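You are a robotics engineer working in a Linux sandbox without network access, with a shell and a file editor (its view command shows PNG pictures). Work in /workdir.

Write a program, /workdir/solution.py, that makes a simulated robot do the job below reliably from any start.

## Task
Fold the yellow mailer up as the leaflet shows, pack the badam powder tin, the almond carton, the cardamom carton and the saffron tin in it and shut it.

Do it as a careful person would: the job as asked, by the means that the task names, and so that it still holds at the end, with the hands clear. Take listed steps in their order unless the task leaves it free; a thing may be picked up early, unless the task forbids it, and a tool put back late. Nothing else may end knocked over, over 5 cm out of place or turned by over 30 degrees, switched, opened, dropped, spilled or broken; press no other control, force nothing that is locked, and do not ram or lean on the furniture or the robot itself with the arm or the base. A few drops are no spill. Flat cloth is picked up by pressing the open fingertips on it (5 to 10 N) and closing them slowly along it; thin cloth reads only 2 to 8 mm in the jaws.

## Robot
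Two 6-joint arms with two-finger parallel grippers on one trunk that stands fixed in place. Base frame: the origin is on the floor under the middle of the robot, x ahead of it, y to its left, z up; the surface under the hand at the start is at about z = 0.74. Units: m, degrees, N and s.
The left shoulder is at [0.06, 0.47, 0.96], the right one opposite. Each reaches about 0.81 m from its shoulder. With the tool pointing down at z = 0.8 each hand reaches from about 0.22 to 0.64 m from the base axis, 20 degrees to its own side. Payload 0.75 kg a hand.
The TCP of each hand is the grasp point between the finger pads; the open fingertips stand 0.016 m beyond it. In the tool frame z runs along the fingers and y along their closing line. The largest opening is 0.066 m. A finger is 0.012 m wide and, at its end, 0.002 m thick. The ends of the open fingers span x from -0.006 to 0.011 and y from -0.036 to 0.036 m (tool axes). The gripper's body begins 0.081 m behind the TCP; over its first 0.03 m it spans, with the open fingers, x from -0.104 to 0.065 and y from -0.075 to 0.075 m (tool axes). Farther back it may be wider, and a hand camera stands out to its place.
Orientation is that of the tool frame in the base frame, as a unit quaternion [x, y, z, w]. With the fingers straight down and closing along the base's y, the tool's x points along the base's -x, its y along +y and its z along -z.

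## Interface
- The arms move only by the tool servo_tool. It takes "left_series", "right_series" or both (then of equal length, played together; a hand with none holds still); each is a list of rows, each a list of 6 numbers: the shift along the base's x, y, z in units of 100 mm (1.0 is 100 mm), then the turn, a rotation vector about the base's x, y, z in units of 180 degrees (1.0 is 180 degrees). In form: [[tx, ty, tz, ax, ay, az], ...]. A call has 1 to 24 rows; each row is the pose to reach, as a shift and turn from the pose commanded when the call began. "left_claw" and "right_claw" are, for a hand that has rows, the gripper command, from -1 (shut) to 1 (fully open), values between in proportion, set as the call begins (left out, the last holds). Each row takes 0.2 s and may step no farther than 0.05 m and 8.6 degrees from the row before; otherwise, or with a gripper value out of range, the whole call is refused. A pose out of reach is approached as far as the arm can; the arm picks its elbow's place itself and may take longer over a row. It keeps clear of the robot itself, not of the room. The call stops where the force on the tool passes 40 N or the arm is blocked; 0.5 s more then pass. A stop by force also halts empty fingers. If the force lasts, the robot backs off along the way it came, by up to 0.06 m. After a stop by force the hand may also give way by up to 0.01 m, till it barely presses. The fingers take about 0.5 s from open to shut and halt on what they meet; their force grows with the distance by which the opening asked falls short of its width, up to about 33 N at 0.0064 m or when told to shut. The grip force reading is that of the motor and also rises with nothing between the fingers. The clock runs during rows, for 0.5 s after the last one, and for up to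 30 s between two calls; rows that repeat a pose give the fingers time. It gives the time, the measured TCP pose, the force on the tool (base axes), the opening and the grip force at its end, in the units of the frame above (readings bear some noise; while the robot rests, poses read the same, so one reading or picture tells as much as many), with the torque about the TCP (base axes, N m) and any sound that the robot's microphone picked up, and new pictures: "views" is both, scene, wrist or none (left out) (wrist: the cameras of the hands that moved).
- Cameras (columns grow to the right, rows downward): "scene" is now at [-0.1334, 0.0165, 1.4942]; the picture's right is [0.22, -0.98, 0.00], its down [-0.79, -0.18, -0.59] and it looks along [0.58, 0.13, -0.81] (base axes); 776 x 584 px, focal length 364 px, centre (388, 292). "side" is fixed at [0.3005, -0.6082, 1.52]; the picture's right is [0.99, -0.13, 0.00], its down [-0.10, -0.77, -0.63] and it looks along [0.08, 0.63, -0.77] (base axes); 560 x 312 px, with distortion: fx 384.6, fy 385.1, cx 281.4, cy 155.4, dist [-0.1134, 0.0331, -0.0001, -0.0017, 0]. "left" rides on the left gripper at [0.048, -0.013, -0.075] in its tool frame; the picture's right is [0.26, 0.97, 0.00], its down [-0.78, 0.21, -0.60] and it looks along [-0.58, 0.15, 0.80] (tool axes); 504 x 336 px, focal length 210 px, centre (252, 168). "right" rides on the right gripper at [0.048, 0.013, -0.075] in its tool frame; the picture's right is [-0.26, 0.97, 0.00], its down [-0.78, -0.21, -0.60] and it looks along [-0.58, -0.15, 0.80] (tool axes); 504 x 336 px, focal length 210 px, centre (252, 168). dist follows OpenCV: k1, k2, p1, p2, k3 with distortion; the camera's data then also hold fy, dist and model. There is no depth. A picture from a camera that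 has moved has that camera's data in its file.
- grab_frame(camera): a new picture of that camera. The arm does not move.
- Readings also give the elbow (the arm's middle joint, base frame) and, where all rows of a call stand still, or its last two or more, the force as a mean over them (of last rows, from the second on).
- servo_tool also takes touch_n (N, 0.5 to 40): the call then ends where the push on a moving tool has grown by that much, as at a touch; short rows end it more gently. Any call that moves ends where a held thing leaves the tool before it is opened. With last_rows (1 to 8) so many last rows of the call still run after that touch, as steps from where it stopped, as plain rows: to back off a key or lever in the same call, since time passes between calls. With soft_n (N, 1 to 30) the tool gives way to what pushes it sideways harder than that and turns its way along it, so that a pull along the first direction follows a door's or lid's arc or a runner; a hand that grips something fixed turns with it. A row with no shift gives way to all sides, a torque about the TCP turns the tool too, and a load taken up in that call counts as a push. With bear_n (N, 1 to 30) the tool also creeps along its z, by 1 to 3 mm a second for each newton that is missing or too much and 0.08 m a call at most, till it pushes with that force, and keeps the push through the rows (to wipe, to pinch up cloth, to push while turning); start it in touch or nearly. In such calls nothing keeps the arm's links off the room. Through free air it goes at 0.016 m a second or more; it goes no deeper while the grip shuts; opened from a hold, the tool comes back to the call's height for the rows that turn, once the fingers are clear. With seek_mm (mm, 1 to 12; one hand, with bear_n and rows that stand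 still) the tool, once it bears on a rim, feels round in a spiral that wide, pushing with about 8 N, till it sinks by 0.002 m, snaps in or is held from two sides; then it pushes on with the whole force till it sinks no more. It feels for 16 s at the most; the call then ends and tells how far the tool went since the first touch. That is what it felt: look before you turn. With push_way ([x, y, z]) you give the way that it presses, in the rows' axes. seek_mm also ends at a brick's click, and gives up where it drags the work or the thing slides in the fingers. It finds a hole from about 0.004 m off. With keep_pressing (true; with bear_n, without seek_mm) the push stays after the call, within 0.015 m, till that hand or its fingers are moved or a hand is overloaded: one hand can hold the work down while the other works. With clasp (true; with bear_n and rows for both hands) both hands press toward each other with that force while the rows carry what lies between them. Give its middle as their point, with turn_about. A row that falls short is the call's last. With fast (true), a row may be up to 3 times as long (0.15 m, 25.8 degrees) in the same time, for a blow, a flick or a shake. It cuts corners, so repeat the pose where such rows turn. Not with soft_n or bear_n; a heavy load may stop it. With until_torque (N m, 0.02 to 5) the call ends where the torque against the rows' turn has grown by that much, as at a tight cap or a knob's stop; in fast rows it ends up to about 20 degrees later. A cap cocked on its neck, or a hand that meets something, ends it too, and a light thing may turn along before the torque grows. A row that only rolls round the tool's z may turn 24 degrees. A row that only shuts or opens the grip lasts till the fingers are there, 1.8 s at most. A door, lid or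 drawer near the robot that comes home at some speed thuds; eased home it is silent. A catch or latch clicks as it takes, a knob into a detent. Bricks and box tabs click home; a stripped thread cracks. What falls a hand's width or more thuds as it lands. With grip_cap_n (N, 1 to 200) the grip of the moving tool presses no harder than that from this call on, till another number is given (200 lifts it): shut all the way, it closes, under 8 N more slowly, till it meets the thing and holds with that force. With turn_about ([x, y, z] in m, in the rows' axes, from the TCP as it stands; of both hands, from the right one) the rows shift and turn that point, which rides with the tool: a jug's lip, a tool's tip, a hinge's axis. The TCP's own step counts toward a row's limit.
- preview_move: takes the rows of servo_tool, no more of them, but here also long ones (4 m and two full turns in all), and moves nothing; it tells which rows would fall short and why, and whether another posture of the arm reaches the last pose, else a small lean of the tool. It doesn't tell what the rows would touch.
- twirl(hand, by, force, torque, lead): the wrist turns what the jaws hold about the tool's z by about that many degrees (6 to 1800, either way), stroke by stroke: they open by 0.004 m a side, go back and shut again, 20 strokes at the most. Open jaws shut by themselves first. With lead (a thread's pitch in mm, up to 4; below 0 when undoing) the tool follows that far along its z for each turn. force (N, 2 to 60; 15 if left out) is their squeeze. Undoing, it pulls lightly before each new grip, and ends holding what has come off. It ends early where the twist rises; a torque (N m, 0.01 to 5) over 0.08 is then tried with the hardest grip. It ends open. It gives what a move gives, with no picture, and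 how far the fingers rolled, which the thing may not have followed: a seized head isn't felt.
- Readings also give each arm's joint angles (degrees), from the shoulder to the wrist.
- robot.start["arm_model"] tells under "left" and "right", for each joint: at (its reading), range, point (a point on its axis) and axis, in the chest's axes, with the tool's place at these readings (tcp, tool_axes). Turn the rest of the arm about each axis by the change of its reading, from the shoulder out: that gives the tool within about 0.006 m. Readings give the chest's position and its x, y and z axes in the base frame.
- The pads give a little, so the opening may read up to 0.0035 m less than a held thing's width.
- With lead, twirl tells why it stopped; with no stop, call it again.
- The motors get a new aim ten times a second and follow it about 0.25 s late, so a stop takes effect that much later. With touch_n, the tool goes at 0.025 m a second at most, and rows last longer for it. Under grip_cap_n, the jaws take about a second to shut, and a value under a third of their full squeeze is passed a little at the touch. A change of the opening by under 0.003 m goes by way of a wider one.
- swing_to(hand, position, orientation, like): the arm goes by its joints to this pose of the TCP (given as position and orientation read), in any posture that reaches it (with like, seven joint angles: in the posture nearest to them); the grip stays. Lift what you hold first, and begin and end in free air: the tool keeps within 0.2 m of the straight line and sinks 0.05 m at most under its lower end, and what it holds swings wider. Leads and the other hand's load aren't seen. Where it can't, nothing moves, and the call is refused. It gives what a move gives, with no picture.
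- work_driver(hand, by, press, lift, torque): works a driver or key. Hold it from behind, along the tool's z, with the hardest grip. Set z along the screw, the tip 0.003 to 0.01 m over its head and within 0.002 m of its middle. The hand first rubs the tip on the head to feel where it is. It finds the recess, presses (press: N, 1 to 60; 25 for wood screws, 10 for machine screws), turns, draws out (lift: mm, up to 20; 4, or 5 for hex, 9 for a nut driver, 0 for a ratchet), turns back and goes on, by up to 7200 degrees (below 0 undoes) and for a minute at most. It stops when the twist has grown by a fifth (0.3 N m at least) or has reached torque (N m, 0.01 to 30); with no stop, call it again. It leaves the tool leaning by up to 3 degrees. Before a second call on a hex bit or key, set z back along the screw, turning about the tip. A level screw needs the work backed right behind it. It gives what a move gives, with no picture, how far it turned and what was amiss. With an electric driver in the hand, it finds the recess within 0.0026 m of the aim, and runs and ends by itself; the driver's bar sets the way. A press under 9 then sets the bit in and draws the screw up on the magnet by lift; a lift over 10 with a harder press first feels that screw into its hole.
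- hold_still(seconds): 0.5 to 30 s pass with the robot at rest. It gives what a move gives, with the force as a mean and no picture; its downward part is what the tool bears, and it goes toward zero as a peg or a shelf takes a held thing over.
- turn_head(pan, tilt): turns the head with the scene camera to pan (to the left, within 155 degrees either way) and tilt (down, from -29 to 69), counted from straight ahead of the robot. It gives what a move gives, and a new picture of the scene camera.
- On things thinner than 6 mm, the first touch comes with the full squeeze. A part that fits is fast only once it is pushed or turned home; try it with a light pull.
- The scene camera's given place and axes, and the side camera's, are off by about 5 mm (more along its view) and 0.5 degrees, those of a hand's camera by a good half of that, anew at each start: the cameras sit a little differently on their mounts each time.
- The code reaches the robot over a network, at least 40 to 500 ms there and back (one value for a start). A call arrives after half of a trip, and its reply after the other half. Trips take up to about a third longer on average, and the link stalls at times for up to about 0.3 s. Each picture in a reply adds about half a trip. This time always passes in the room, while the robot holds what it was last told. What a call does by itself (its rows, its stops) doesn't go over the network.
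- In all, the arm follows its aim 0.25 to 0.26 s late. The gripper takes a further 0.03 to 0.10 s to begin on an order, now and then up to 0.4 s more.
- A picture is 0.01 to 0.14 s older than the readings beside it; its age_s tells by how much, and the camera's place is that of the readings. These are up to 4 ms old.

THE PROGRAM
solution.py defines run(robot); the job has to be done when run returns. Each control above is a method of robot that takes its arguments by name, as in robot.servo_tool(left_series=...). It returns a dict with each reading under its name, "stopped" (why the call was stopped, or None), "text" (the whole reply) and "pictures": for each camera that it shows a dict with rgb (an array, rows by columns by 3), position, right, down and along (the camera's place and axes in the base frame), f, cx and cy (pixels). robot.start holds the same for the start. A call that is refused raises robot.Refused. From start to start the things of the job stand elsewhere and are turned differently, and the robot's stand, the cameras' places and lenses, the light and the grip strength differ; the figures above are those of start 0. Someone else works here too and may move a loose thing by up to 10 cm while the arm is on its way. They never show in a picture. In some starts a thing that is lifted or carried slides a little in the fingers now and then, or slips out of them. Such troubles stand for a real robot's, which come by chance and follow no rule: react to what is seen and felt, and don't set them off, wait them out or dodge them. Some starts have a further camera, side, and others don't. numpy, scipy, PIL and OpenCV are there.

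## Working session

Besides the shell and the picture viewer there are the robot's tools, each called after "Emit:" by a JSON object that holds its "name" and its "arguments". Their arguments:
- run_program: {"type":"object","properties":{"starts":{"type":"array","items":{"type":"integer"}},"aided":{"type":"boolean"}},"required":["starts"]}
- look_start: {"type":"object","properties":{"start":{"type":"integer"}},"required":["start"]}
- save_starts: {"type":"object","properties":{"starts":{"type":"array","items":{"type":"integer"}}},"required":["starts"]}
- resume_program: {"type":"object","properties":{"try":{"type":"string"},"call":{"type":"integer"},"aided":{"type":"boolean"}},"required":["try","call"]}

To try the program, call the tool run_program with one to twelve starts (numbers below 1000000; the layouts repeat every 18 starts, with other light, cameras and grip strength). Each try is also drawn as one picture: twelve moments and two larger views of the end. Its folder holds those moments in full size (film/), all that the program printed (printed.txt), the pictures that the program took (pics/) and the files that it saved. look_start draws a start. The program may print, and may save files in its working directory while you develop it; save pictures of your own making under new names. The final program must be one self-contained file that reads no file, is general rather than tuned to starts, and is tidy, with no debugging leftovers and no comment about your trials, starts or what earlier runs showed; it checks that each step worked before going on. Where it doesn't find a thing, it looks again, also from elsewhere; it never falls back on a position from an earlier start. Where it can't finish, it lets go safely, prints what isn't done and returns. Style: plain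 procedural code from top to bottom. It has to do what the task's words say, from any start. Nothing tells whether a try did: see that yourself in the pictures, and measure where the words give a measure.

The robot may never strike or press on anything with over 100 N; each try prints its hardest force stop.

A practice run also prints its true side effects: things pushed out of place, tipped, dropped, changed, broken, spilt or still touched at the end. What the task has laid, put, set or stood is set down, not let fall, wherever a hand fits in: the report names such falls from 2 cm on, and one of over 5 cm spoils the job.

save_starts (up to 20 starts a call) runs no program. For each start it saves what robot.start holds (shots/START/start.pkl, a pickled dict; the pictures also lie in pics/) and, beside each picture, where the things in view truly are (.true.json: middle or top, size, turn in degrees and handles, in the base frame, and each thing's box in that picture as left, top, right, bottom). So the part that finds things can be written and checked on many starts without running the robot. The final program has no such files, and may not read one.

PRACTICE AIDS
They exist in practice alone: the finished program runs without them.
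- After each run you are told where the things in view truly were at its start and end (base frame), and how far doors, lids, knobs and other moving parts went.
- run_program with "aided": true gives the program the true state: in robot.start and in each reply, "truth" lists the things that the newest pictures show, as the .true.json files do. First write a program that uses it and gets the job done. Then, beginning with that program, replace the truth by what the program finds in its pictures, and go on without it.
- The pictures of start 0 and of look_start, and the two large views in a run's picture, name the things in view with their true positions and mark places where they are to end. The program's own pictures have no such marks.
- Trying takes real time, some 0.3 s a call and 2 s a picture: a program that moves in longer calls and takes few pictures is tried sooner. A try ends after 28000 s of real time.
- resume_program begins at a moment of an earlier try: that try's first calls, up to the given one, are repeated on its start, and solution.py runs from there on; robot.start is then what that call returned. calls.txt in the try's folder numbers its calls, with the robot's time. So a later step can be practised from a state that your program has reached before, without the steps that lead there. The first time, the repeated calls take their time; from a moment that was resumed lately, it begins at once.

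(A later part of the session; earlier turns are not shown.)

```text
truly, parts that move: yellow mailer left outer wall turns from 90 (shut) to 0 (open) degrees: 0 at the start, -3.3 to 93.4 on the way, 89.6 at the end; yellow mailer left wall top turns from 90 (shut) to 0 (open) degrees: 0 at the start, -0.7 to 99.2 on the way, 93.7 at the end; yellow mailer left inner wall turns from 90 (shut) to 0 (open) degrees: 0 at the start, -0.1 to 108.5 on the way, 85.7 at the end; yellow mailer left front ear turns from 90 (shut) to 0 (open) degrees: -0 at the start, -25.6 to 138.5 on the way, 89.6 at the end; yellow mailer left back ear turns from 90 (shut) to 0 (open) degrees: 0 at the start, -21.2 to 130.4 on the way, 89.6 at the end; yellow mailer right outer wall turns from 90 (shut) to 0 (open) degrees: 0 at the start, -2.4 to 90.4 on the way, 89.6 at the end; yellow mailer right wall top turns from 90 (shut) to 0 (open) degrees: 0 at the start, -0.2 to 99.5 on the way, 94.6 at the end; yellow mailer right back ear turns from 90 (shut) to 0 (open) degrees: 0 at the start, -8.1 to 132.9 on the way, 89.6 at the end
The mailer is folded, packed and shut.

start 612: the program ran to its end; ended at 1441 s after 502 calls; force stops 1, the hardest at 40 N; side effects: none; picture: runs/094_start612/film.png
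truly, at the start (base frame, m): yellow mailer middle [0.304, -0.055, 0.741], turned -75.0 degrees; badam powder tin middle [0.492, 0.294, 0.753], turned -32.0 degrees; yellow mailer inside top [0.308, -0.054, 0.743], turned -75.0 degrees; almond carton middle [0.391, 0.218, 0.75], turned -17.0 degrees; cardamom carton middle [0.569, -0.259, 0.749], turned -138.0 degrees; saffron tin middle [0.49, -0.243, 0.748], turned 14.0 degrees; yellow mailer left back ear middle [0.364, 0.1, 0.741], turned to 0.0 degrees (shut 90.0, open 0.0); yellow mailer left wall top middle [0.26, 0.115, 0.741], turned to 0.0 degrees (shut 90.0, open 0.0); yellow mailer left outer wall middle [0.269, 0.081, 0.741], turned to 0.0 degrees (shut 90.0, open 0.0); yellow mailer left inner wall middle [0.252, 0.148, 0.741], turned to 0.0 degrees (shut 90.0, open 0.0); yellow mailer right outer wall middle [0.339, -0.19, 0.741], turned to 0.0 degrees (shut 90.0, open 0.0); yellow mailer left lid wing middle [0.464, 0.111, 0.741], turned to 0.0 degrees (shut 90.0, open 0.0); yellow mailer right wall top middle [0.348, -0.224, 0.741], turned to 0.0 degrees (shut 90.0, open 0.0); yellow mailer right back ear middle [0.431, -0.161, 0.741], turned to 0.0 degrees (shut 90.0, open 0.0); yellow mailer back wall middle [0.399, -0.03, 0.741], turned to -0.0 degrees (shut 90.0, open 0.0); yellow mailer right front ear middle [0.244, -0.209, 0.741], turned to -0.0 degrees (shut 90.0, open 0.0)
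truly, at the end (base frame, m): yellow mailer middle [0.432, -0.003, 0.741], turned -90.0 degrees; badam powder tin middle [0.46, -0.055, 0.756], turned -68.0 degrees; yellow mailer inside top [0.436, -0.003, 0.743], turned -90.0 degrees; almond carton middle [0.433, 0.057, 0.753], turned -5.0 degrees; cardamom carton middle [0.43, 0.0, 0.752], turned 0.0 degrees; saffron tin middle [0.398, -0.05, 0.751], turned 75.0 degrees; yellow mailer right wall top middle [0.433, -0.108, 0.804], turned to 94.0 degrees (shut 90.0, open 0.0); yellow mailer left wall top middle [0.431, 0.102, 0.804], turned to 92.2 degrees (shut 90.0, open 0.0); yellow mailer right outer wall middle [0.433, -0.111, 0.773], turned to 89.6 degrees (shut 90.0, open 0.0); yellow mailer left outer wall middle [0.431, 0.106, 0.773], turned to 89.6 degrees (shut 90.0, open 0.0); yellow mailer right lid wing middle [0.432, -0.101, 0.779], turned to 87.9 degrees (shut 90.0, open 0.0); yellow mailer left lid wing middle [0.431, 0.095, 0.779], turned to 88.7 degrees (shut 90.0, open 0.0); yellow mailer right inner wall middle [0.433, -0.105, 0.773], turned to 86.3 degrees (shut 90.0, open 0.0); yellow mailer right front ear middle [0.396, -0.108, 0.772], turned to 89.6 degrees (shut 90.0, open 0.0); yellow mailer left front ear middle [0.394, 0.102, 0.772], turned to 89.6 degrees (shut 90.0, open 0.0); yellow mailer left inner wall middle [0.431, 0.099, 0.773], turned to 87.4 degrees (shut 90.0, open 0.0)
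truly, parts that move: yellow mailer left back ear turns from 90 (shut) to 0 (open) degrees: 0 at the start, -19.9 to 131.5 on the way, 89.5 at the end; yellow mailer left wall top turns from 90 (shut) to 0 (open) degrees: 0 at the start, -0.8 to 99.5 on the way, 92.2 at the end; yellow mailer left outer wall turns from 90 (shut) to 0 (open) degrees: 0 at the start, -3.4 to 93.9 on the way, 89.6 at the end; yellow mailer left inner wall turns from 90 (shut) to 0 (open) degrees: 0 at the start, 0 to 110 on the way, 87.4 at the end; yellow mailer right outer wall turns from 90 (shut) to 0 (open) degrees: 0 at the start, -3.9 to 90.4 on the way, 89.6 at the end; yellow mailer left lid wing turns from 90 (shut) to 0 (open) degrees: 0 at the start, 0 to 91.2 on the way, 88.7 at the end; yellow mailer right wall top turns from 90 (shut) to 0 (open) degrees: 0 at the start, -0.9 to 99 on the way, 94 at the end; yellow mailer right back ear turns from 90 (shut) to 0 (open) degrees: 0 at the start, -8 to 131.3 on the way, 89.6 at the end
The mailer is folded, packed and shut.
```

```bash
cd /workdir; cat src/d_goods.py; ls runs/094_start611 runs/094_start611/film; ls runs/094_start611/pics | wc -l
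```

```text
# Finding and carrying the goods

GOODS = {
    'badam powder tin': dict(size=(56, 56, 26), label=(42, 42), tint=(0, -1, 1), place=(26, -3), tilt=27, push=-1),
    'almond carton': dict(size=(75, 46, 20), label=(68, 39), tint=(1, 0, -1), place=(4, 44), tilt=15, push=1),
    'cardamom carton': dict(size=(62, 40, 18), label=(56, 34), tint=(-1, 3, -2), place=(4, 4), tilt=15, push=0),
    'saffron tin': dict(size=(38, 38, 17), label=(28, 28), tint=(1, -1.5, 0.5), place=(-28, -46), tilt=3, push=0)}
STANDING = {**dict(zip(PLACE, FAR)), **{name: 89 for name in PANELS if 'wall' in name or 'ear' in name}}
places = {}
packed = set()


def outside(size, yaw, offsets):
    """How far outside of a round or square-cornered thing these offsets from its middle lie."""
    if size[0] == size[1]:
        return np.hypot(offsets[..., 0], offsets[..., 1]) - size[0] / 2
    return (abs(offsets[..., :2] @ rz(yaw)[:2, :2]) - np.array(size[:2]) / 2).max(-1)


def search_good(camera, name, middle, reach, cell, floor=0):
    """The x, y and yaw within reach at which a good's white label shows in its coloured rim, or None."""
    good, patch = GOODS[name], level_grid(*[np.arange(-48, 48.1, cell)] * 2, 0)
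    grid = level_grid(*(c + np.arange(-r - 50, r + 50.1, cell) for c, r in zip(middle, reach)), floor + good['size'][2])
    rgb = sample(camera['rgb'], project(camera, grid))
    white = np.log(rgb.min(2) + 25)
    tint = (rgb / (rgb.sum(2, keepdims=True) + 20) - TABLE_COLOUR / TABLE_COLOUR.sum()) @ good['tint']
    best = (-1,)
    for yaw in range(0, 180 if good['size'][0] > good['size'][1] else 1, int(2 * cell)):
        inner, outer = (np.maximum(2.5 - abs(outside(good['label'], yaw, patch) - band), 0) for band in (-2.5, 2.5))
        contrast = cv2.filter2D(white, -1, inner / inner.sum() - outer / outer.sum())
        rim = cv2.filter2D(tint, -1, outer / outer.sum())
        score = np.maximum(contrast, 0) * np.clip(rim, 0.01, 0.16)
        k = np.unravel_index(score.argmax(), score.shape)
        if score[k] > best[0]:
            best = score[k], grid[k], yaw, rim[k], inner, outer
    score, top, yaw, rim, inner, outer = best
    white = np.log(sample(camera['rgb'], project(camera, patch * [1, 1, 0] + top)).min(2) + 25)
    sector = np.round(np.arctan2(patch[..., 1], patch[..., 0]) * 6 / np.pi) % 12
    contrasts = sorted(np.average(white, weights=inner * (sector == i)) - np.average(white, weights=outer * (sector == i))
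                       for i in range(12))
    now['match'] = contrasts[0], contrasts[2], contrasts[6], rim
    return np.r_[top[:2], yaw] if contrasts[2] > 0.2 and rim > 0.05 else None


def survey():
    """Find the goods that are not packed yet."""
    names = [name for name in GOODS if name not in packed]
    for camera in head_views():
        found = {name: search_good(camera, name, (430, -50), (200, 430), 2) for name in names}
        places.update({name: place for name, place in found.items() if place is not None})
        names = [name for name in names if found[name] is None]
        if not names:
            return
    raise Failed(f'the {names[0]} was not found')


def gripping(x, y, yaw, tilt, height):
    """The pose that holds a thing level with its foot at this height, the fingers tilted toward the camera's side."""
    return np.r_[x, y, TABLE + 7 + height, -tilt * rz(yaw)[:2, 0], yaw, 0]


def obstacles(but, state=box):
    """Points on the robot's plate, the leaflet, the mailer's raised panels and the other goods."""
    across, plate = np.arange(-500, 500, 10), np.array([135, 155, 175]) + body_margin(hand_for(places[but]))
    points = [level_grid(plate, across, 98), level_grid([675], across, 20), level_grid([690], across, 100)]
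    points += [rim[rim[..., 2] > TABLE + 8] for rim in placed(RIMS, state).values()]
    for name, (x, y, yaw) in places.items():
        top = level_grid(*[np.arange(-44, 45, 4)] * 2, GOODS[name]['size'][2])
        if name != but:
            points.append(top[outside(GOODS[name]['size'], yaw, top) < 1] + [x, y, 0])
    return np.vstack([mine.reshape(-1, 3) for mine in points])


def room(hand, pose, points):
    """The margin that the open hand has in this pose, to these points and to the limits of the arm."""
    q = joints_for(hand, pose)
    if q is None:
        return -99
    x, y, back = ((points - pose[:3]) @ axes_of(pose) * [1, 1, -1]).T
    flare = np.clip(back, 0, 68) * 0.41
    parts = [(abs(x) - 5 - flare, abs(y) - 35 - flare, -back, back - 91), (abs(x) - 29, abs(y) - 82, 87 - back, back - 220),
             (abs(x - 45) - 26, abs(y) - 39, 77 - back, back - 116), (abs(x + 70) - 43, abs(y) - 25, 100 - back, back - 153)]
    return min(min(np.max(part, 0).min() for part in parts), 69 - q[1], q[2] - 24, q[4] - 10, 170 - abs(q[5]))


def wrist_reaches(hand, x, y, yaw):
    return abs(yaw - np.degrees(np.arctan2(y - 470 * SIDE[hand], x - 60))) < 172


def hand_for(place):
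    return 'left' if place[1] > 0 else 'right'


def room_along(hand, route, points):
    """The least margin on the way through these poses, up to what counts as ample."""
    return min(15, *(room(hand, pose, points) for leg in zip(route, route[1:]) for pose in np.linspace(*leg, 12)[1:]))


def clearest(hand, routes, points):
    return max(routes, key=lambda route: room_along(hand, [arm[hand]['pose'], *route], points))


def grips(name, place, points, tilts=(0, 15, 27, 36)):
    """The ways to pick a good up from this place, as margin, yaw and tilt, the best first."""
    (x, y, yaw), hand, size = place, hand_for(place), GOODS[name]['size']
    yaws = [a for a in yaw + np.arange(-540, 541, 180 if size[0] > size[1] else 15)
            if -230 < a * SIDE[hand] < 170 and wrist_reaches(hand, x, y, a)]
    ways = [(min(room(hand, drawn_back(gripping(x, y, a, tilt, 0), back), points) for back in (0, 70)), a, tilt)
            for a in yaws for tilt in tilts]
    return sorted((way for way in ways if way[0] > 0),
                  key=lambda way: -min(way[0], 10) + way[2] / 10 + abs(way[1] + 120 * SIDE[hand]) / 100)


def check_held(hand, name):
    arm[hand]['loaded'] = opening(hand) > 10
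    if abs(opening(hand) - GOODS[name]['size'][1] + 1) > 4:
        raise Failed(f'the {name} is not in the hand')


def pick(hand, name, yaw, tilt):
    """Look at a good from close by till it is seen to lie still, then grip and lift it."""
    hover = drawn_back(gripping(*places[name][:2], yaw, tilt, 0), 70)
    routes = [[turned(hand, hover), hover + height * UP, hover] for height in (25, 70, 110)]
    move({hand: clearest(hand, routes, obstacles(name))}, grip={hand: 66}, dwell=1, views='wrist')
    for tolerance in (15, 2.5):
        place = search_good(view_of(hand), name, places[name][:2], (8, 8), 1)
        sighted(name, place)
        if place is None:
            raise Failed(f'the {name} is gone')
        change = place - places[name]
        if np.hypot(*change[:2]) > tolerance or abs(wrapped(change[2], 180)) > 15:
            raise Failed(f'the {name} has moved')
        places[name], yaw = place, yaw + wrapped(change[2], 180)
        grip = gripping(*place[:2], yaw, tilt, 0)
        move({hand: drawn_back(grip, 40)} if tolerance > 5 else {hand: grip}, step=6, views='wrist' if tolerance > 5 else None)
    move({hand: grip}, grip={hand: 0}, squeeze=20, dwell=3)
    say('picked', hand)
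    check_held(hand, name)
    move({hand: grip + 38 * UP}, step=15)
    check_held(hand, name)
    return yaw


def set_down(hand, name, pose):
    check_held(hand, name)
    move({hand: pose + 25 * UP}, step=12)
    move({hand: pose}, step=5)
    say('set', hand)
    move({hand: pose}, grip={hand: GOODS[name]['size'][1] + 7})
    arm[hand]['loaded'] = False
    move({hand: pose + 88 * UP}, step=15)


def free_room(camera):
    """A grid over the table with each point's distance from the table's edges and the room that folding needs."""
    grid = level_grid(np.arange(180, 670, 4), np.arange(-520, 520, 4), 0)
    x, y = grid[..., 0], grid[..., 1]
    green = np.mean(sample(camera['green'], project(camera, grid))[15:-5] > 0.05, 0) > 0.55
    free = np.uint8((y > y[0, green].min() - 14) & (y < y[0, green].max() + 14) & (abs(y) > 194) & (x > 212) & (x < 665))
    if 'right outer wall' not in locked:
        for near, far, half in ((180, 510, 243), (400, 470, 290)):
            free[(x >= near) & (x <= far) & (abs(y) < half)] = 0
        for place in np.linspace([box[key] for key in PLACE], NEAR, 8):
            for corners in placed(FACES, dict(zip(PLACE, place))).values():
                cv2.fillPoly(free, [np.int32((corners[0] - grid[0, 0])[:, 1::-1] / 4 + 0.5)], 0)
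    return grid, 4 * cv2.distanceTransform(free, cv2.DIST_L2, 5)


def margins(free, size, yaw):
    return cv2.erode(free, np.uint8(outside(size, yaw, level_grid(*[np.arange(-48, 49, 4)] * 2, 0)) < 0), borderValue=0)


def in_the_way(name):
    grid, free = free_room(view_of('scene'))
    i, j = np.int32((places[name][:2] - grid[0, 0, :2]) / 4 + 0.5)
    return margins(free, GOODS[name]['size'], places[name][2])[i, j] < 4


def free_spots(name):
    """The places outside of the room that folding needs where a good could lie, the best first."""
    size, (x, y), spots = GOODS[name]['size'], places[name][:2], []
    grid, free = free_room(view_of('scene'))
    reach = np.hypot(grid[..., 0] - 60, abs(grid[..., 1]) - 470)
    for end in (0, 45, 90, 135) if size[0] > size[1] else (0,):
        margin = margins(free, size, end) * (grid[..., 1] * y > 0)
        cost = np.hypot(grid[..., 0] - x, grid[..., 1] - y) / 40 + np.maximum(abs(reach - 420) - 110, 0) / 8 - np.minimum(margin, 24)
        spots += [(c, *point[:2], end) for c, point in zip(cost[margin >= 8], grid[margin >= 8])]
    return [spot[1:] for spot in sorted(spots)]


def put_aside(name):
    """Move a good to a free spot, if possible to one where it is easy to grip once the mailer stands."""
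    good, hand, points, later = GOODS[name], hand_for(places[name]), obstacles(name), obstacles(name, STANDING)
    ways, spots = grips(name, places[name], points)[:4], free_spots(name)
    for choosy, (x, y, end) in product((True, False) if ways else (), spots):
        if outside(good['size'], end, points - [x, y, 0]).min() < (32 if choosy else 20):
            continue
        if choosy and not any(way[0] > 5 for way in grips(name, (x, y, end), later, [good['tilt']])):
            continue
        for margin, yaw, tilt in ways:
            goal = gripping(x, y, yaw + wrapped(end - places[name][2], 180), tilt, 0)
            route = [gripping(*places[name][:2], yaw, tilt, 38), goal + 38 * UP, goal]
            if wrist_reaches(hand, x, y, goal[5]) and room(hand, goal, points) > 5 and room_along(hand, route, points) > 0:
                pick(hand, name, yaw, tilt)
                move({hand: goal + 38 * UP})
                return set_down(hand, name, goal)
    raise Failed(f'there is no way to put the {name} aside')


def drag_forward(name):
    """Draw a good away from the robot's plate under a fingertip."""
    hand, top = hand_for(places[name]), np.r_[places[name][:2], TABLE + GOODS[name]['size'][2], -20, 0, 0, 0]
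    press({hand: top}, 4)
    move({hand: top + [55, 0, 0, 0, 0, 0, 4]}, step=4)
    rise([hand], 120)


def set_free(name):
    """Move a good that cannot be gripped for packing where it lies, or else what stands too close to it."""
    near = [other for other in GOODS if other not in packed | {name} and np.hypot(*(places[other] - places[name])[:2]) < 95]
    movable = [other for other in (name, *near) if grips(other, places[other], obstacles(other))]
    if not movable and places[name][0] < 285:
        return drag_forward(name)
    if not movable:
        slide_to(np.add(FAR, [-25, -60 * np.sign(places[name][1]), 0]))
        survey()
    put_aside(movable[0] if movable else name)


def pack(name):
    """Carry a good low round the standing lid, over the wall and down; the first two are then pushed on to a side wall."""
    (u, v), width = GOODS[name]['place'], GOODS[name]['size'][1]
    hand, tilt, push = hand_for(places[name]), GOODS[name]['tilt'], GOODS[name]['push']
    if in_mailer(places[name]):
        return packed.add(name)
    ways = grips(name, places[name], obstacles(name), [tilt])
    if not ways:
        return set_free(name)
    first, last, along = pick(hand, name, *ways[0][1:]), -180 * SIDE[hand], max(in_box(places[name])[0], -50)
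    routes = [[gripping(*on(hand, ahead, wide, 0)[:2], yaw, tilt, 38) for ahead, yaw in ((along, first), between, (-50, last))]
              for wide in (260, 290, 320, 345) for between in ((-50, first), (along, last))]
    move({hand: clearest(hand, routes, obstacles(name))}, views='scene')
    check_held(hand, name)
    mailer_lies_still(5)
    beside, goal = (gripping(*pose[:2], last + box['yaw'], tilt, CARD) for pose in (on(hand, u, 175, 0), at(u, v, 0)))
    move({hand: beside + 79 * UP})
    move({hand: goal + 79 * UP}, step=20)
    set_down(hand, name, goal)
    if push:
        start, end = (at(u, side, 11, tilt, 0, last) for side in (v - push * (width / 2 + 16), push * (76 - width)))
        move({hand: start + 40 * UP}, grip={hand: 0})
        move({hand: [start, end]}, step=5)
        move({hand: [start, start + 85 * UP]}, step=15)


def in_mailer(place):
    return place is not None and (abs(in_box(place)[:2]) < [55, 90]).all()


def look_inside(name):
    """Measure the mailer anew and see from above, with one hand's camera or else the other's, whether a good lies in it."""
    look()
    for hand in SIDE:
        move({hand: on(hand, -25, 90, 135, 0, 0, -90)}, dwell=1, views='wrist')
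        place = search_good(view_of(hand), name, (box['x'], box['y']), (20, 45), 1.5, CARD)
        sighted(name, place)
        if in_mailer(place):
            places[name] = place
            return packed.add(name)
        move({hand: looking(hand)})


runs/094_start611:
calls.txt
film
film.png
pics
printed.txt
solution.py

runs/094_start611/film:
00_0s.png
01_46s.png
02_155s.png
03_293s.png
04_480s.png
05_618s.png
06_792s.png
07_890s.png
08_965s.png
09_1011s.png
10_1106s.png
11_1184s.png
284
```

```bash
cd /workdir && cat src/c_see.py
```

```text
# Seeing the mailer

ERROR_SPREAD = np.array([1.2, 0.5, 0.5, 3.5, 3.5, 3.5, 16, 12, 2, 3, 3, 4, 0.3, 0.3, 0.3])
TABLE_COLOUR = np.array([65, 88, 80])
PLACE = ['x', 'y', 'yaw']
NEAR, MIDWAY, FAR = (338, 0, 0), (355, 0, 0), (435, 0, 0)
HEAD_TILT = 54


def shifted(camera, change):
    return dict(camera, p=camera['p'] + change[:3], R=turn(change[3:]) @ camera['R'])


def mounted(camera, errors):
    p, R = true_tool(camera['name'], camera['q'], errors)
    return dict(camera, p=p + R @ (camera['mount'][0] + errors[9:12]), R=R @ turn(errors[12:]) @ camera['mount'][1])


def project(camera, points):
    d = (points - camera['p']) @ camera['R']
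    return d[..., :2] / np.maximum(d[..., 2:], 5) * camera['f'] + camera['centre']


def sample(image, pixels):
    pixels = np.asarray(pixels, np.float32)
    return cv2.remap(image, pixels[..., 0], pixels[..., 1], cv2.INTER_LINEAR)


def level_grid(x, y, height):
    return np.dstack(np.meshgrid(x, y, TABLE + height, indexing='ij'))


def view_of(name):
    """The newest picture of a camera, its colours balanced on the table, with the camera's corrected place."""
    picture = now['pictures'][name]
    camera = dict(name=name, f=picture['f'], centre=np.array([picture['cx'], picture['cy']]) - 0.5,
                  p=1000 * np.array(picture['position']), R=np.array([picture['right'], picture['down'], picture['along']]).T)
    if name in SIDE:
        q = read_joints(name)
        p, R = forward(name, q)[:2]
        camera = mounted(dict(camera, q=q, mount=((camera['p'] - p) @ R, R.T @ camera['R'])), arm[name]['errors'])
    else:
        camera = shifted(camera, now['head error'])
    rgb = picture['rgb'].astype(np.float32)
    if name not in now['gains']:
        seen = sample(rgb[:180] if name in SIDE else rgb, project(camera, level_grid(np.arange(220, 660, 8), np.arange(-390, 290, 8), 0)))
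        table = seen[(seen[..., 1] > 1.05 * seen[..., 0]) & (seen[..., 2] > 0.7 * seen[..., 1]) & (seen[..., 1] > 40)]
        if len(table) > 200:
            now['gains'][name] = np.float32(TABLE_COLOUR / np.median(table, 0))
    rgb *= now['gains'].get(name, 1)
    (r, g, b), light = cv2.split(rgb), rgb.sum(2) + 20
    yellow = cv2.GaussianBlur((np.minimum(r, 2.5 * g - 1.1 * r) - b) / light, (0, 0), 0.7)
    green = cv2.GaussianBlur((g - r) / light, (0, 0), 1)
    bare = (yellow < 0.1) & ((green > 0.04) | (light > 270))
    return dict(camera, rgb=rgb, green=green, warm=r - b, card=np.float32(yellow > 0.2) - bare)


def silhouette(camera, state, shrink=1):
    mask = np.zeros(camera['card'][::shrink, ::shrink].shape, np.uint8)
    for corners in placed(FACES, state).values():
        pixels = np.int32(16 / shrink * project(camera, corners.reshape(-1, 3)))
        cv2.fillConvexPoly(mask, cv2.convexHull(pixels), 1, shift=4)
    return mask


def normals(rim):
    across = (rim[:, 2] - rim[:, 0])[:, ::-1] * [1, -1]
    return across / (np.linalg.norm(across, axis=1, keepdims=True) + 1e-9)


def match_edges(camera, state, reach):
    """Points of the mailer's outline by panel, where its edge is seen near each, and the outline's normals there."""
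    pixels = project(camera, np.vstack(list(placed(RIMS, state).values())))
    mask = np.float32(silhouette(camera, state))
    normal = normals(pixels)
    across = ((pixels[:, 1] - pixels[:, 0]) * normal).sum(1)
    beside = sample(mask, pixels[:, :2].mean(1)[:, None] + (normal * (abs(across)[:, None] / 2 + 2.5))[:, None] * [[-1], [1]])
    outward = np.round(beside[:, 0] - beside[:, 1])
    normal *= outward[:, None]
    outer = np.arange(len(pixels)), np.int32(across * outward > 0)
    k = np.arange(-reach - 3, reach + 3.1, 0.5)
    line = pixels[outer][:, None] + normal[:, None] * k[:, None]
    card, level = sample(camera['card'], line), sample(camera['warm'], line)
    fall = level[:, 4:-8] - level[:, 8:-4]
    score = fall * (card[:, :-12] > 0.5) * (card[:, 12:] < -0.5)
    weight = np.maximum(fall, 0) ** 2 * (abs(np.arange(fall.shape[1]) - score.argmax(1)[:, None]) <= 4)
    found = pixels[outer] + normal * ((weight * k[6:-6]).sum(1) / (weight.sum(1) + 1e-9))[:, None]
    good = score.max(1) > 4
    flat, owner = np.vstack(list(RIMS.values()))[outer], np.repeat(list(RIMS), [len(rim) for rim in RIMS.values()])
    return {name: flat[good & (owner == name)] for name in RIMS}, found[good], normal[good]


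def edge_misfit(camera, state, matches):
    points, found, normal = matches
    return ((project(camera, np.vstack(list(placed(points, state).values()))) - found) * normal).sum(1)


def fit_camera(camera, reaches, stiffness):
    """The shift and turn of a camera that put the mailer's outline on the edges seen, and how well they do."""
    change = np.zeros(6)
    for reach in reaches:
        matches = match_edges(shifted(camera, change), box, reach)
        hold = np.maximum(stiffness, np.repeat([reach / 10 if reach > 10 else 0, 0], 3))
        fit = least_squares(lambda x: np.r_[edge_misfit(shifted(camera, x), box, matches), x * hold],
                            change, loss='cauchy', f_scale=reach / 6)
        change = fit.x
    return change, fit.jac.T @ fit.jac, abs(fit.fun[:-6]) < 0.7


def fit_arm(hand, sightings):
    """The joint offsets, shift of the arm and error of the camera's mount that explain the sightings."""
    def misfit(errors):
        parts = [errors / ERROR_SPREAD]
        for seen, weight in sightings:
            model = mounted(seen, errors)
            parts.append(weight @ np.r_[model['p'] - seen['p'], turn_vector(model['R'] @ seen['R'].T)])
        return np.concatenate(parts)

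    arm[hand]['errors'] = least_squares(misfit, arm[hand]['errors'], loss='soft_l1', x_scale=ERROR_SPREAD).x


def fit_mailer(cameras, reaches=(8, 5, 3, 3), folds=()):
    """Fit the mailer's place and these folds to its outline; gives the share of the outline that is explained."""
    names = PLACE + list(folds)
    first = np.array([box[name] for name in names])
    hold = np.r_[0.01, 0.01, 0.01, np.full(len(folds), 0.3)]

    def misfit(values):
        state = dict(box, **dict(zip(names, values)))
        return np.concatenate([(values - first) * hold] + [edge_misfit(camera, state, mine) for camera, mine in zip(cameras, matches)])

    for reach in reaches:
        matches = [match_edges(camera, box, reach) for camera in cameras]
        fit = least_squares(misfit, [box[name] for name in names], loss='cauchy', f_scale=reach / 5, max_nfev=8)
        box.update(zip(names, fit.x))
    return (abs(fit.fun[len(names):]) < 1).sum() / max(len(fit.fun) - len(names), 80)


def scan_fold(cameras, name, reach):
    """Set a fold to the angle within reach that agrees best with the pictures."""
    for changes in (np.arange(-reach, reach + 1, 3), (-1, 0, 1)):
        box[name] += max(changes, key=lambda change: agreement(cameras, {**box, name: box[name] + change}) - 0.05 * abs(change))


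def mailer_lies_still(tolerance):
    """Whether the head camera's newest picture shows the mailer where it was; if not, its new place is taken."""
    camera, before = view_of('scene'), dict(box)
    found = fit_mailer([camera]) > 0.6 or find_mailer(camera, before['yaw'] + np.arange(-45, 46, 3))
    if not found or max(abs(box[key] - before[key]) for key in PLACE) < tolerance:
        box.update(before)
    return box == before


def head_views():
    """Pictures of the table from the head camera, each with the hands and the head elsewhere."""
    for pan, x, y in ((0, 340, 420), (15, 300, 340), (-15, 400, 460), (0, 300, 450)):
        yaws = {hand: (np.clip(arm[hand]['pose'][5], -140, 140), 0) for hand in SIDE}
        move({hand: [[x, s * y, 950, 0, 0, yaw, 0] for yaw in yaws[hand]] for hand, s in SIDE.items()}, grip=dict.fromkeys(SIDE, 66))
        ask('turn_head', pan=pan, tilt=HEAD_TILT)
        camera = view_of('scene')
        if pan:
            ask('turn_head', pan=0, tilt=HEAD_TILT)
        yield camera


def calibrate():
    """Learn each arm's true geometry from how its camera sees the flat blank."""
    stations = [(350, 200, 110, 0, 0, -90), (350, 150, 70, 0, 0, -45), (300, 125, 70, 0, 0, 0), (350, 140, 70, 25, 10, 0),
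                (400, 120, 70, 0, 0, 70), (400, 110, 60, -20, -35, 0), (440, 110, 70, -12, -45, -90), (480, 130, 70, -20, -20, -90),
                (440, 140, 70, 0, 0, -135), (420, 120, 70, 0, -15, -180), (340, 150, 60, 20, 5, -90)]
    sightings = {hand: [] for hand in SIDE}
    for count, (x, y, height, lean_x, lean_y, yaw) in enumerate(2 * stations, 1):
        move({hand: [x, s * y + box['y'] / 2, TABLE + height, lean_x, s * lean_y, s * yaw, 0] for hand, s in SIDE.items()},
             dwell=1, views='both')
        for hand in SIDE if mailer_lies_still(1.5) else ():
            camera = view_of(hand)
            change, information, close = fit_camera(camera, (40, 30, 20, 12, 8, 5, 4, 4), 0.05)
            if close.sum() > 40 and close.mean() > 0.6:
                spread = np.linalg.inv(information) + np.diag(np.repeat([0.3, 0.05], 3) ** 2)
                sightings[hand].append((shifted(camera, change), np.linalg.cholesky(np.linalg.inv(spread)).T))
                fit_arm(hand, sightings[hand])
        if count >= len(stations) and min(map(len, sightings.values())) >= 7:
            say([len(mine) for mine in sightings.values()])
            return
    raise Failed('the hand cameras do not see the blank well enough')


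def recentre():
    """A shift that both arms seem to share is mostly the head camera's error, so take it out of all places."""
    shift = 0.8 * np.mean([arm[hand]['errors'][6:8] for hand in SIDE], 0)
    for hand in SIDE:
        arm[hand]['errors'][6:8] -= shift
        arm[hand]['pose'] = read_pose(hand)
    now['head error'][:2] -= shift
    box.update(x=box['x'] - shift[0], y=box['y'] - shift[1])


def looking(hand):
    return on(hand, -10, 215, 140, 0, -14, -90)


def three_views():
    move({hand: [np.r_[looking(hand)[:5], arm[hand]['pose'][5], 0], looking(hand)] for hand in SIDE},
         dwell=1, views='both', grip=dict.fromkeys(SIDE, 66))
    return [view_of(name) for name in ('scene', *SIDE)]


def look(expected=None):
    """Measure the mailer's place and folds with all three cameras; the folds expected to have changed are searched widely."""
    measure(three_views(), expected or {})
    seen(now['quality'])


def coverage(cameras, state):
    """How well the pictures show card where this state has card."""
    return sum(camera['card'][::2, ::2][silhouette(camera, state, 2) > 0].sum() for camera in cameras)


def darkness(camera, state, edges):
    """How much darker than the card beside them these cut edges look, where they are in sight against card."""
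    pixels = project(camera, edges)
    line = pixels[:, :2].mean(1)[:, None] + normals(pixels)[:, None] * [[-3], [0], [3]]
    red, on_card = np.log(sample(camera['rgb'], line)[..., 0] + 20), (sample(camera['card'], line)[:, ::2] > 0.5).all(1)
    return np.minimum(red.max(1) - red[:, 1], 0.4)[on_card & in_sight(camera, state, edges[:, :2].mean(1))]


def loose(name):
    """Whether a fold is worth measuring: not locked, not too narrow and not hidden inside."""
    parent = PANELS[name][0]
    hidden = parent.endswith(('lid', 'top')) and box[parent] > 72
    return not (name in locked or name.endswith('top') or hidden)


def measure(cameras, expected):
    before = dict(box)
    box.update(expected)
    if fit_mailer(cameras[:1], (16, 8, 4)) < 0.5 and not find_mailer(cameras[0], before['yaw'] + np.arange(-45, 46, 3)):
        box.update({key: before[key] for key in PLACE})
    fit_mailer(cameras, (10, 5))
    stages = [{name: before[name] + share * (angle - before[name]) for name, angle in expected.items()}
              for share in np.linspace(0, 1.2, 37)]
    box.update(max(stages, key=lambda stage: agreement(cameras, {**box, **stage})))
    for name in filter(loose, expected):
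        scan_fold(cameras, name, 39)
    now['quality'] = fit_mailer(cameras, (10, 6, 4, 3), [name for name in PANELS if box[name] and loose(name)])
    for name, panel in PANELS.items():
        if name.endswith('ear') and box[panel[0]] > 60 and loose(name):
            scan_fold(cameras, name, 15)


def find_mailer(camera, yaws):
    """Search the table for the mailer's shape, as it is folded now."""
    x, y = np.arange(100, 660, 4), np.arange(-560, 560, 4)
    card, around = sample(camera['card'], project(camera, level_grid(x, y, CARD))), np.arange(-336, 337, 4)
    best, guess, patch = 0, dict(box), project(camera, level_grid(around + box['x'], around + box['y'], CARD))
    for yaw in yaws:
        shape = sample(np.float32(silhouette(camera, dict(guess, yaw=yaw))), patch)
        score = cv2.filter2D(card, -1, shape / shape.sum(), borderType=cv2.BORDER_CONSTANT)
        if score.max() > best:
            best, (i, j) = score.max(), np.unravel_index(score.argmax(), score.shape)
            box.update(x=x[i], y=y[j], yaw=yaw)
    return fit_mailer([camera]) > 0.6


def in_sight(camera, state, points):
    """Which of these points no panel hides from the camera."""
    seen = np.ones(len(points), bool)
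    for name, (R, t) in panel_frames(state).items():
        eye, mine, corners = (camera['p'] - t) @ R - [0, 0, CARD / 2], (points - t) @ R - [0, 0, CARD / 2], FACES[name][0, :, :2]
        through = (mine + (eye - mine) * mine[:, 2:] / (mine[:, 2:] - eye[2] + 1e-9))[:, :2]
        seen &= ~((mine[:, 2] * np.sign(eye[2]) < -2) & ((through > corners.min(0)) & (through < corners.max(0))).all(1))
    return seen


def agreement(cameras, state):
    edges = np.vstack(list(placed(CUT_EDGES, state).values()))
    return 0.015 * coverage(cameras, state) + sum((darkness(camera, state, edges) - 0.1).sum() for camera in cameras)
```

```bash
cd /workdir && cat src/h_job.py; cat src/dev.py
```

```text
# The job

def recover():
    """Set down what is carried, let go and draw both hands clear."""
    now['stumbled'] = True
    for hand in SIDE:
        if arm[hand]['loaded']:
            arm[hand]['loaded'], pose = False, arm[hand]['pose']
            with suppress(Failed):
                move({hand: pose + UP * (TABLE + 10 - pose[2])}, step=4)
        for back, up in ((0, 0), (40, 0), (0, 120)):
            pose = drawn_back(arm[hand]['pose'] * (1 - PUSH), back)
            with suppress(Failed):
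                move({hand: pose + UP * max(TABLE + up - pose[2], 0)},
                     step=12, grip={hand: min(opening(hand) + 14, 66)} if back == up else None)
    with suppress(Failed):
        rise(SIDE, 120)


def achieve(complaint, action, observe, done, tries=4):
    """Act and look till the result is there."""
    for attempt in range(tries):
        if done():
            return
        mark(complaint)
        for step in (action, observe):
            try:
                step()
            except Failed as trouble:
                say(str(trouble)[:70])
                recover()
    if not done():
        raise Failed(complaint)


def slide_to(goal):
    """Bring the mailer close to this place if it is well off it or a step has gone wrong."""
    def within(*limits):
        return (abs(np.array([box[key] for key in PLACE]) - goal) < limits).all()

    slide = slide_by_front_wall if box['front wall'] > 72 else slide_blank
    if now.pop('stumbled', False) or not within(16, 14, 5):
        with suppress(Failed):
            achieve('the mailer is off its place', lambda: slide(goal), look, lambda: within(9, 8, 2.5))
        achieve('the mailer does not slide', lambda: slide(goal), look, lambda: within(16, 14, 5))


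def fold(place, action, expected, least, tries=4):
    """With the mailer at this place, fold till the first of the expected angles is seen to be at least that."""
    name = next(iter(expected))
    achieve(f'the {name} does not stay up', lambda: (slide_to(place), action()), lambda: look(expected), lambda: box[name] > least, tries)


def make_room():
    """Put aside the goods that are newly found where the folding needs room, the largest first."""
    before = dict(places)
    survey()
    for name in sorted(GOODS, key=lambda name: GOODS[name]['size'], reverse=True):
        if name not in before or np.hypot(*(places[name] - before[name])[:2]) > 10:
            achieve(f'the {name} is in the way', lambda: put_aside(name), survey, lambda: not in_the_way(name))


def prepare():
    """Find the blank, learn the cameras' and arms' errors from it, and clear the table round it."""
    box.update(zip(PLACE, NEAR))
    if not any(find_mailer(camera, range(-180, 180, 3)) for camera in head_views()):
        raise Failed('the mailer was not found')
    now['head error'] = fit_camera(view_of('scene'), (4, 3), np.repeat([0.2, 2], 3))[0]
    calibrate()
    recentre()
    anchor()
    make_room()


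def fold_walls():
    """Lift the back and the front wall by an ear each, then fold them so far over that they spring back upright."""
    back_swing = (10, -10, 5, 32, -12, -90), 30, ((20, 40), (40, 32), (60, 20), (80, 5), (102, -9))
    front_swing = (-30, -20, 4, 0, 25, 90), 8, ((18, 42), (38, 44))
    clear = np.add(FAR, [body_margin('left'), 0, 0])
    fold(NEAR, lambda: curl_ear('right', 'back'), {'right back ear': 12}, 4, 8)
    fold(NEAR, lambda: swing_by_ear('right', 'back', *back_swing), {'back wall': 46, 'right back ear': 6}, 30)
    make_room()
    fold(clear, lambda: curl_ear('left', 'front'), {'left front ear': 12}, 4, 8)
    fold(clear, lambda: swing_by_ear('left', 'front', *front_swing), {'front wall': 17, 'left front ear': 21}, 8)
    fold(clear, fold_front_wall, {'front wall': 86, 'left front ear': -10, 'right front ear': -14}, 74, 8)
    fold(MIDWAY, fold_back_wall, {'back wall': 86, 'right back ear': -2, 'left back ear': -5}, 70)


def fold_ears():
    for hand in ('right', 'left'):
        for end in ('front', 'back'):
            ear = f'{hand} {end} ear'
            fold(FAR, lambda: fold_ear(hand, end), {ear: 81}, 60)
            box[ear] = 82
            locked.add(ear)


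def lock_side(hand):
    """Roll a side wall in till both its tabs have clicked and it stands by itself."""
    def roll():
        slide_to(FAR)
        hold_back_wall(OTHER[hand])
        roll_side(hand)
        seat_tabs(hand, clicks)
        let_go(OTHER[hand], 90, 30)
        rise(SIDE, 120)
        look(square)
        if box[hand + ' outer wall'] > 80:
            press_wall(hand)

    square, clicks = side_angles(hand, 90, 90, 90), now['clicks'] + 2
    achieve(f'the {hand} wall does not lock', roll, look, lambda: now['clicks'] >= clicks and box[hand + ' outer wall'] > 80)
    square.update({hand + ' front ear': 90, hand + ' back ear': 90, 'front wall': 87, 'back wall': 86})
    box.update(square)
    locked.update(square)


def fold_sides():
    for hand in SIDE:
        make_room()
        fold(FAR, lambda: raise_side(hand), side_angles(hand, 43, 9, 2), 25)
        lock_side(hand)


def pack_goods():
    for name in GOODS:
        achieve(f'the {name} is not in the mailer', lambda: (slide_to(FAR), survey(), pack(name)),
                lambda: look_inside(name), lambda: name in packed, 7)
    goods()


def shut_mailer():
    look()
    fold(FAR, crease_flap, {'tuck flap': 67}, 55)
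    achieve('the lid is not shut', shut_lid, look_at_lid,
            lambda: 'lid' in locked and box['lid'] > 86 and min(box[name] for name in TUCKED) > 76)


def job(robot):
    steps = [('making room', prepare), ('raising the front and back walls', fold_walls), ('folding the ears in', fold_ears),
             ('rolling the side walls in', fold_sides), ('packing the goods', pack_goods), ('shutting the lid', shut_mailer)]
    try:
        begin(robot)
        while steps:
            steps[0][1]()
            del steps[0]
        print('The mailer is folded, packed and shut.')
    except Failed as trouble:
        recover()
        print(f'Stopped: {trouble}. Not done:', ', '.join(name for name, step in steps))


import pickle,glob,copy,time,traceback
np.set_printoptions(precision=1,suppress=True,linewidth=200)
LOG=[];TRUTH={};N=[0];_ask=ask;TAG=['']
def note(r):
    for t in r.get('truth') or []: TRUTH[t['name'].replace('yellow mailer ','')]=dict(t,n=N[0])
def snap(): return copy.deepcopy(dict(arm=arm,now={k:v for k,v in now.items() if k not in('robot','reply','pictures')},box=box,places=places,locked=locked,packed=packed))
def ask(control,**a):
    if LOG and LOG[-1]['n']==N[0]: LOG[-1].setdefault('after',snap())
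    r=_ask(control,**a);N[0]+=1;note(r)
    for k in r:
        if not k.startswith(('left_','right_','chest','head','clock','stopped','text','pictures','truth','arm_model','stops so','taken')) and 'joints allow' not in k: print(N[0],k,r[k])
    if r.get('stopped'): print(N[0],'STOP',r['stopped'][:90])
    LOG.append(dict(n=N[0],state=snap(),tag=TAG[0],r={k:v for k,v in r.items() if k!='arm_model'}))
    return r
def mark(t):
    TAG[0]=t;print('MARK',N[0],t)
    if LOG: LOG[-1]['state']=snap()
def restore(robot,run,n):
    L=pickle.load(open(f'/workdir/runs/{run}/log.pkl','rb'))
    for l in L:
        if l['n']<=n: N[0]=l['n'];note(l['r']);LOG.append(dict(l,r={k:v for k,v in l['r'].items() if k!='pictures'}));st=l.get('after',l['state'])
    LOG[-1].pop('after',None)
    arm.update(copy.deepcopy(st['arm']));now.update(copy.deepcopy(st['now']),robot=robot,reply=robot.start);box.update(copy.deepcopy(st['box']));places.update(st.get('places',{}));now['pictures']={};locked.update(st.get('locked',()));packed.update(st.get('packed',()))
    for h in SIDE: arm[h].setdefault('synced',True);arm[h].setdefault('loaded',False)
    now.setdefault('clicks',0)
def tbox():
    A=[0];t=TRUTH['yellow mailer'];Bq=[complex(*t['centre'][:2])*1000]
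    for n,uv in {'left outer wall':108.2j,'right outer wall':-108.2j,'back wall':66.5,'front wall':-66.5}.items():
        if n in TRUTH and TRUTH[n]['n']==t['n']: A.append(uv);Bq.append(complex(*TRUTH[n]['pivot'][:2])*1000)
    A=np.array(A);Bq=np.array(Bq);r=((Bq-Bq.mean())*np.conj(A-A.mean())).sum()+3000*np.exp(1j*np.radians((t['yaw']+180)%180-90));r/=abs(r);c=Bq.mean()-r*A.mean()
    return np.array([c.real,c.imag,np.degrees(np.angle(r))])
def ang(n): return TRUTH[n]['now']
LAST={}
def angles(tag=''):
    t=TRUTH['yellow mailer'];cur={''.join(w[0] for w in n.split()):t['now'] for n,t in sorted(TRUTH.items()) if 'now' in t}
    cur.update(x=t['centre'][0]*1000,y=t['centre'][1]*1000,z=t['centre'][2]*1000-741,yaw=t['yaw']+90,tilt=t['tilt'])
    ch={k:v for k,v in cur.items() if abs(v-LAST.get(k,0))>1.5};LAST.update(ch)
    print(N[0],tag,' '.join('%s:%.0f'%kv for kv in ch.items()),end=' ')
def angles_old(tag=''):
    t=TRUTH['yellow mailer']
    print(' ',N[0],tag,'box',*[round(v*1000) for v in t['centre']],round(t['yaw']+90),t['tilt'],' '.join(''.join(w[0] for w in n.split())+':%.0f'%t['now']+('?' if t['n']!=N[0] else '') for n,t in sorted(TRUTH.items()) if abs(t.get('now',0))>1.9))
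def show(h,tag=''):
    r=now['reply'];print('|',h[0],'off',*(in_box(read_pose(h))-in_box(arm[h]['pose'])).round().astype(int),'F%.0f'%np.linalg.norm(r[h+'_wrist_force']),'w%.1f'%opening(h),end=' ')
def run(robot):
    import sys
    out=sys.stdout;sys.stdout=open('out.txt','w')
    try: main(robot)
    except Failed as e: print('ERR',e)
    except Exception: print(traceback.format_exc()[-600:])
    finally:
        sys.stdout.close();sys.stdout=out
        LOG[-1].setdefault('after',snap());pickle.dump(LOG,open('log.pkl','wb'))
def mine(p):
    t,b=now['frame'];return np.r_[rz(b[2]-t[2])[:2,:2]@(p[:2]-t[:2])+b[:2],p[2]+b[2]-t[2]]
def anchor(): now['frame']=tbox(),np.array([box[k] for k in PLACE])
def seen(q):
    bad=['%s %.0f/%.0f'%(''.join(w[0] for w in n.split()),box[n],ang(n)) for n in PANELS if n in TRUTH and TRUTH[n]['n']==N[0] and abs(box[n]-ang(n))>4]
    say('LOOK q%.2f e%s %s;'%(q,np.array([box[k] for k in PLACE])-mine(tbox()),','.join(bad)))
def sighted(name,place):
    e=None
    if place is not None and name in TRUTH: e=place-mine(np.array(find(name)));e[2]=wrapped(e[2],180)*('cart' in name)
    print(N[0],name[:4],e,'c%.2f %.2f %.2f t%.2f'%now['match'])


def say(tag,*hands):
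    angles(tag)
    if LOG: LOG[-1]['state']=snap()
    for h in hands: show(h)
    print()
def peek(): ask('grab_frame',camera='scene')
def tab(h):
    o,t,i=[np.radians(ang(h+n)) for n in(' outer wall',' wall top',' inner wall')]
    return 'tab v%.1f z%.1f g%.0f'%(108.2+63.1*np.cos(o)+6.8*np.cos(o+t)+64.1*np.cos(o+t+i),1.4+63.1*np.sin(o)+6.8*np.sin(o+t)+64.1*np.sin(o+t+i),now['reply'][h+'_gripper_force'])
def find(name):
    t=TRUTH[name];return t['centre'][0]*1000,t['centre'][1]*1000,t['yaw']
def goods():
    print(*['%s %s y%.0f t%s'%(n[:3],in_box(np.array(TRUTH[n]['centre'])*1000).round(),wrapped(TRUTH[n]['yaw']-box['yaw'],180),TRUTH[n]['tilt']) for n in GOODS])
```

```bash
cd /workdir && ls runs/094_start602/pics; cat work/mont.py; sed -n 255,345p runs/094_start611/calls.txt | cut -c1-90 | grep -n "view\|turn_head" ; ls runs/094_start611/pics/*.png | tail -50 | xargs -n1 basename | tr '\n' ' '; sed -n 255,257p runs/094_start611/calls.txt | cut -c1-200
```

```text
000_left.json
000_left.png
000_right.json
000_right.png
000_scene.json
000_scene.png
000_side.json
000_side.png
004_scene.json
004_scene.png
006_scene.json
006_scene.png
007_scene.json
007_scene.png
009_scene.json
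009_scene.png
010_scene.json
010_scene.png
012_scene.json
012_scene.png
import sys
from PIL import Image
# usage: mont.py out cols scale rot files...
out,cols,sc,rot=sys.argv[1],int(sys.argv[2]),float(sys.argv[3]),int(sys.argv[4])
ims=[Image.open(f).convert('RGB').rotate(rot,expand=True) for f in sys.argv[5:]]
ims=[i.resize((int(i.width*sc),int(i.height*sc)),Image.LANCZOS) for i in ims]
w=max(i.width for i in ims);h=max(i.height for i in ims)
W=Image.new('RGB',(w*cols,h*((len(ims)+cols-1)//cols)))
for k,i in enumerate(ims):W.paste(i,(k%cols*w,k//cols*h))
W.save(out)
27:281 870.6 s turn_head
49:303 927.0 s turn_head
65:319 964.8 s turn_head
83:337 1011.5 s turn_head
260_scene.png 280_left.png 280_right.png 280_scene.png 305_left.png 305_right.png 305_scene.png 311_left.png 311_right.png 311_scene.png 313_scene.png 315_left.png 316_left.png 320_scene.png 331_left.png 331_right.png 331_scene.png 332_left.png 335_scene.png 337_left.png 338_left.png 347_left.png 347_right.png 347_scene.png 348_left.png 351_scene.png 353_right.png 354_right.png 358_scene.png 365_left.png 365_right.png 365_scene.png 366_left.png 369_scene.png 370_right.png 371_right.png 375_scene.png 383_left.png 383_right.png 383_scene.png 384_left.png 385_left.png 385_right.png 385_scene.png 400_left.png 400_right.png 400_scene.png 429_left.png 429_right.png 429_scene.png 255 814.5 s servo_tool
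256 816.0 s servo_tool
257 817.3 s servo_tool
```

```bash
cd /workdir && P=runs/094_start611/pics; python3 work/mont.py work/a.png 3 0.8 0 $P/332_left.png $P/337_left.png $P/338_left.png $P/347_left.png $P/348_left.png $P/384_left.png; P=runs/094_start602/pics; python3 work/mont.py work/b.png 2 0.75 0 $P/004_scene.png $P/006_scene.png; sed -n 300,322p runs/094_start611/calls.txt
```

```text
300 918.9 s servo_tool
301 924.4 s servo_tool
302 925.8 s servo_tool
303 927.0 s turn_head
304 933.9 s servo_tool
305 937.1 s servo_tool
306 939.4 s servo_tool
307 940.6 s servo_tool
308 942.0 s servo_tool
309 943.3 s servo_tool
310 944.1 s servo_tool
311 945.5 s servo_tool
312 946.4 s servo_tool
313 947.4 s servo_tool
314 952.9 s servo_tool
315 953.9 s servo_tool
316 956.3 s servo_tool
317 962.1 s servo_tool
318 963.6 s servo_tool
319 964.8 s turn_head
320 971.0 s servo_tool
321 972.1 s servo_tool
322 974.4 s servo_tool
```

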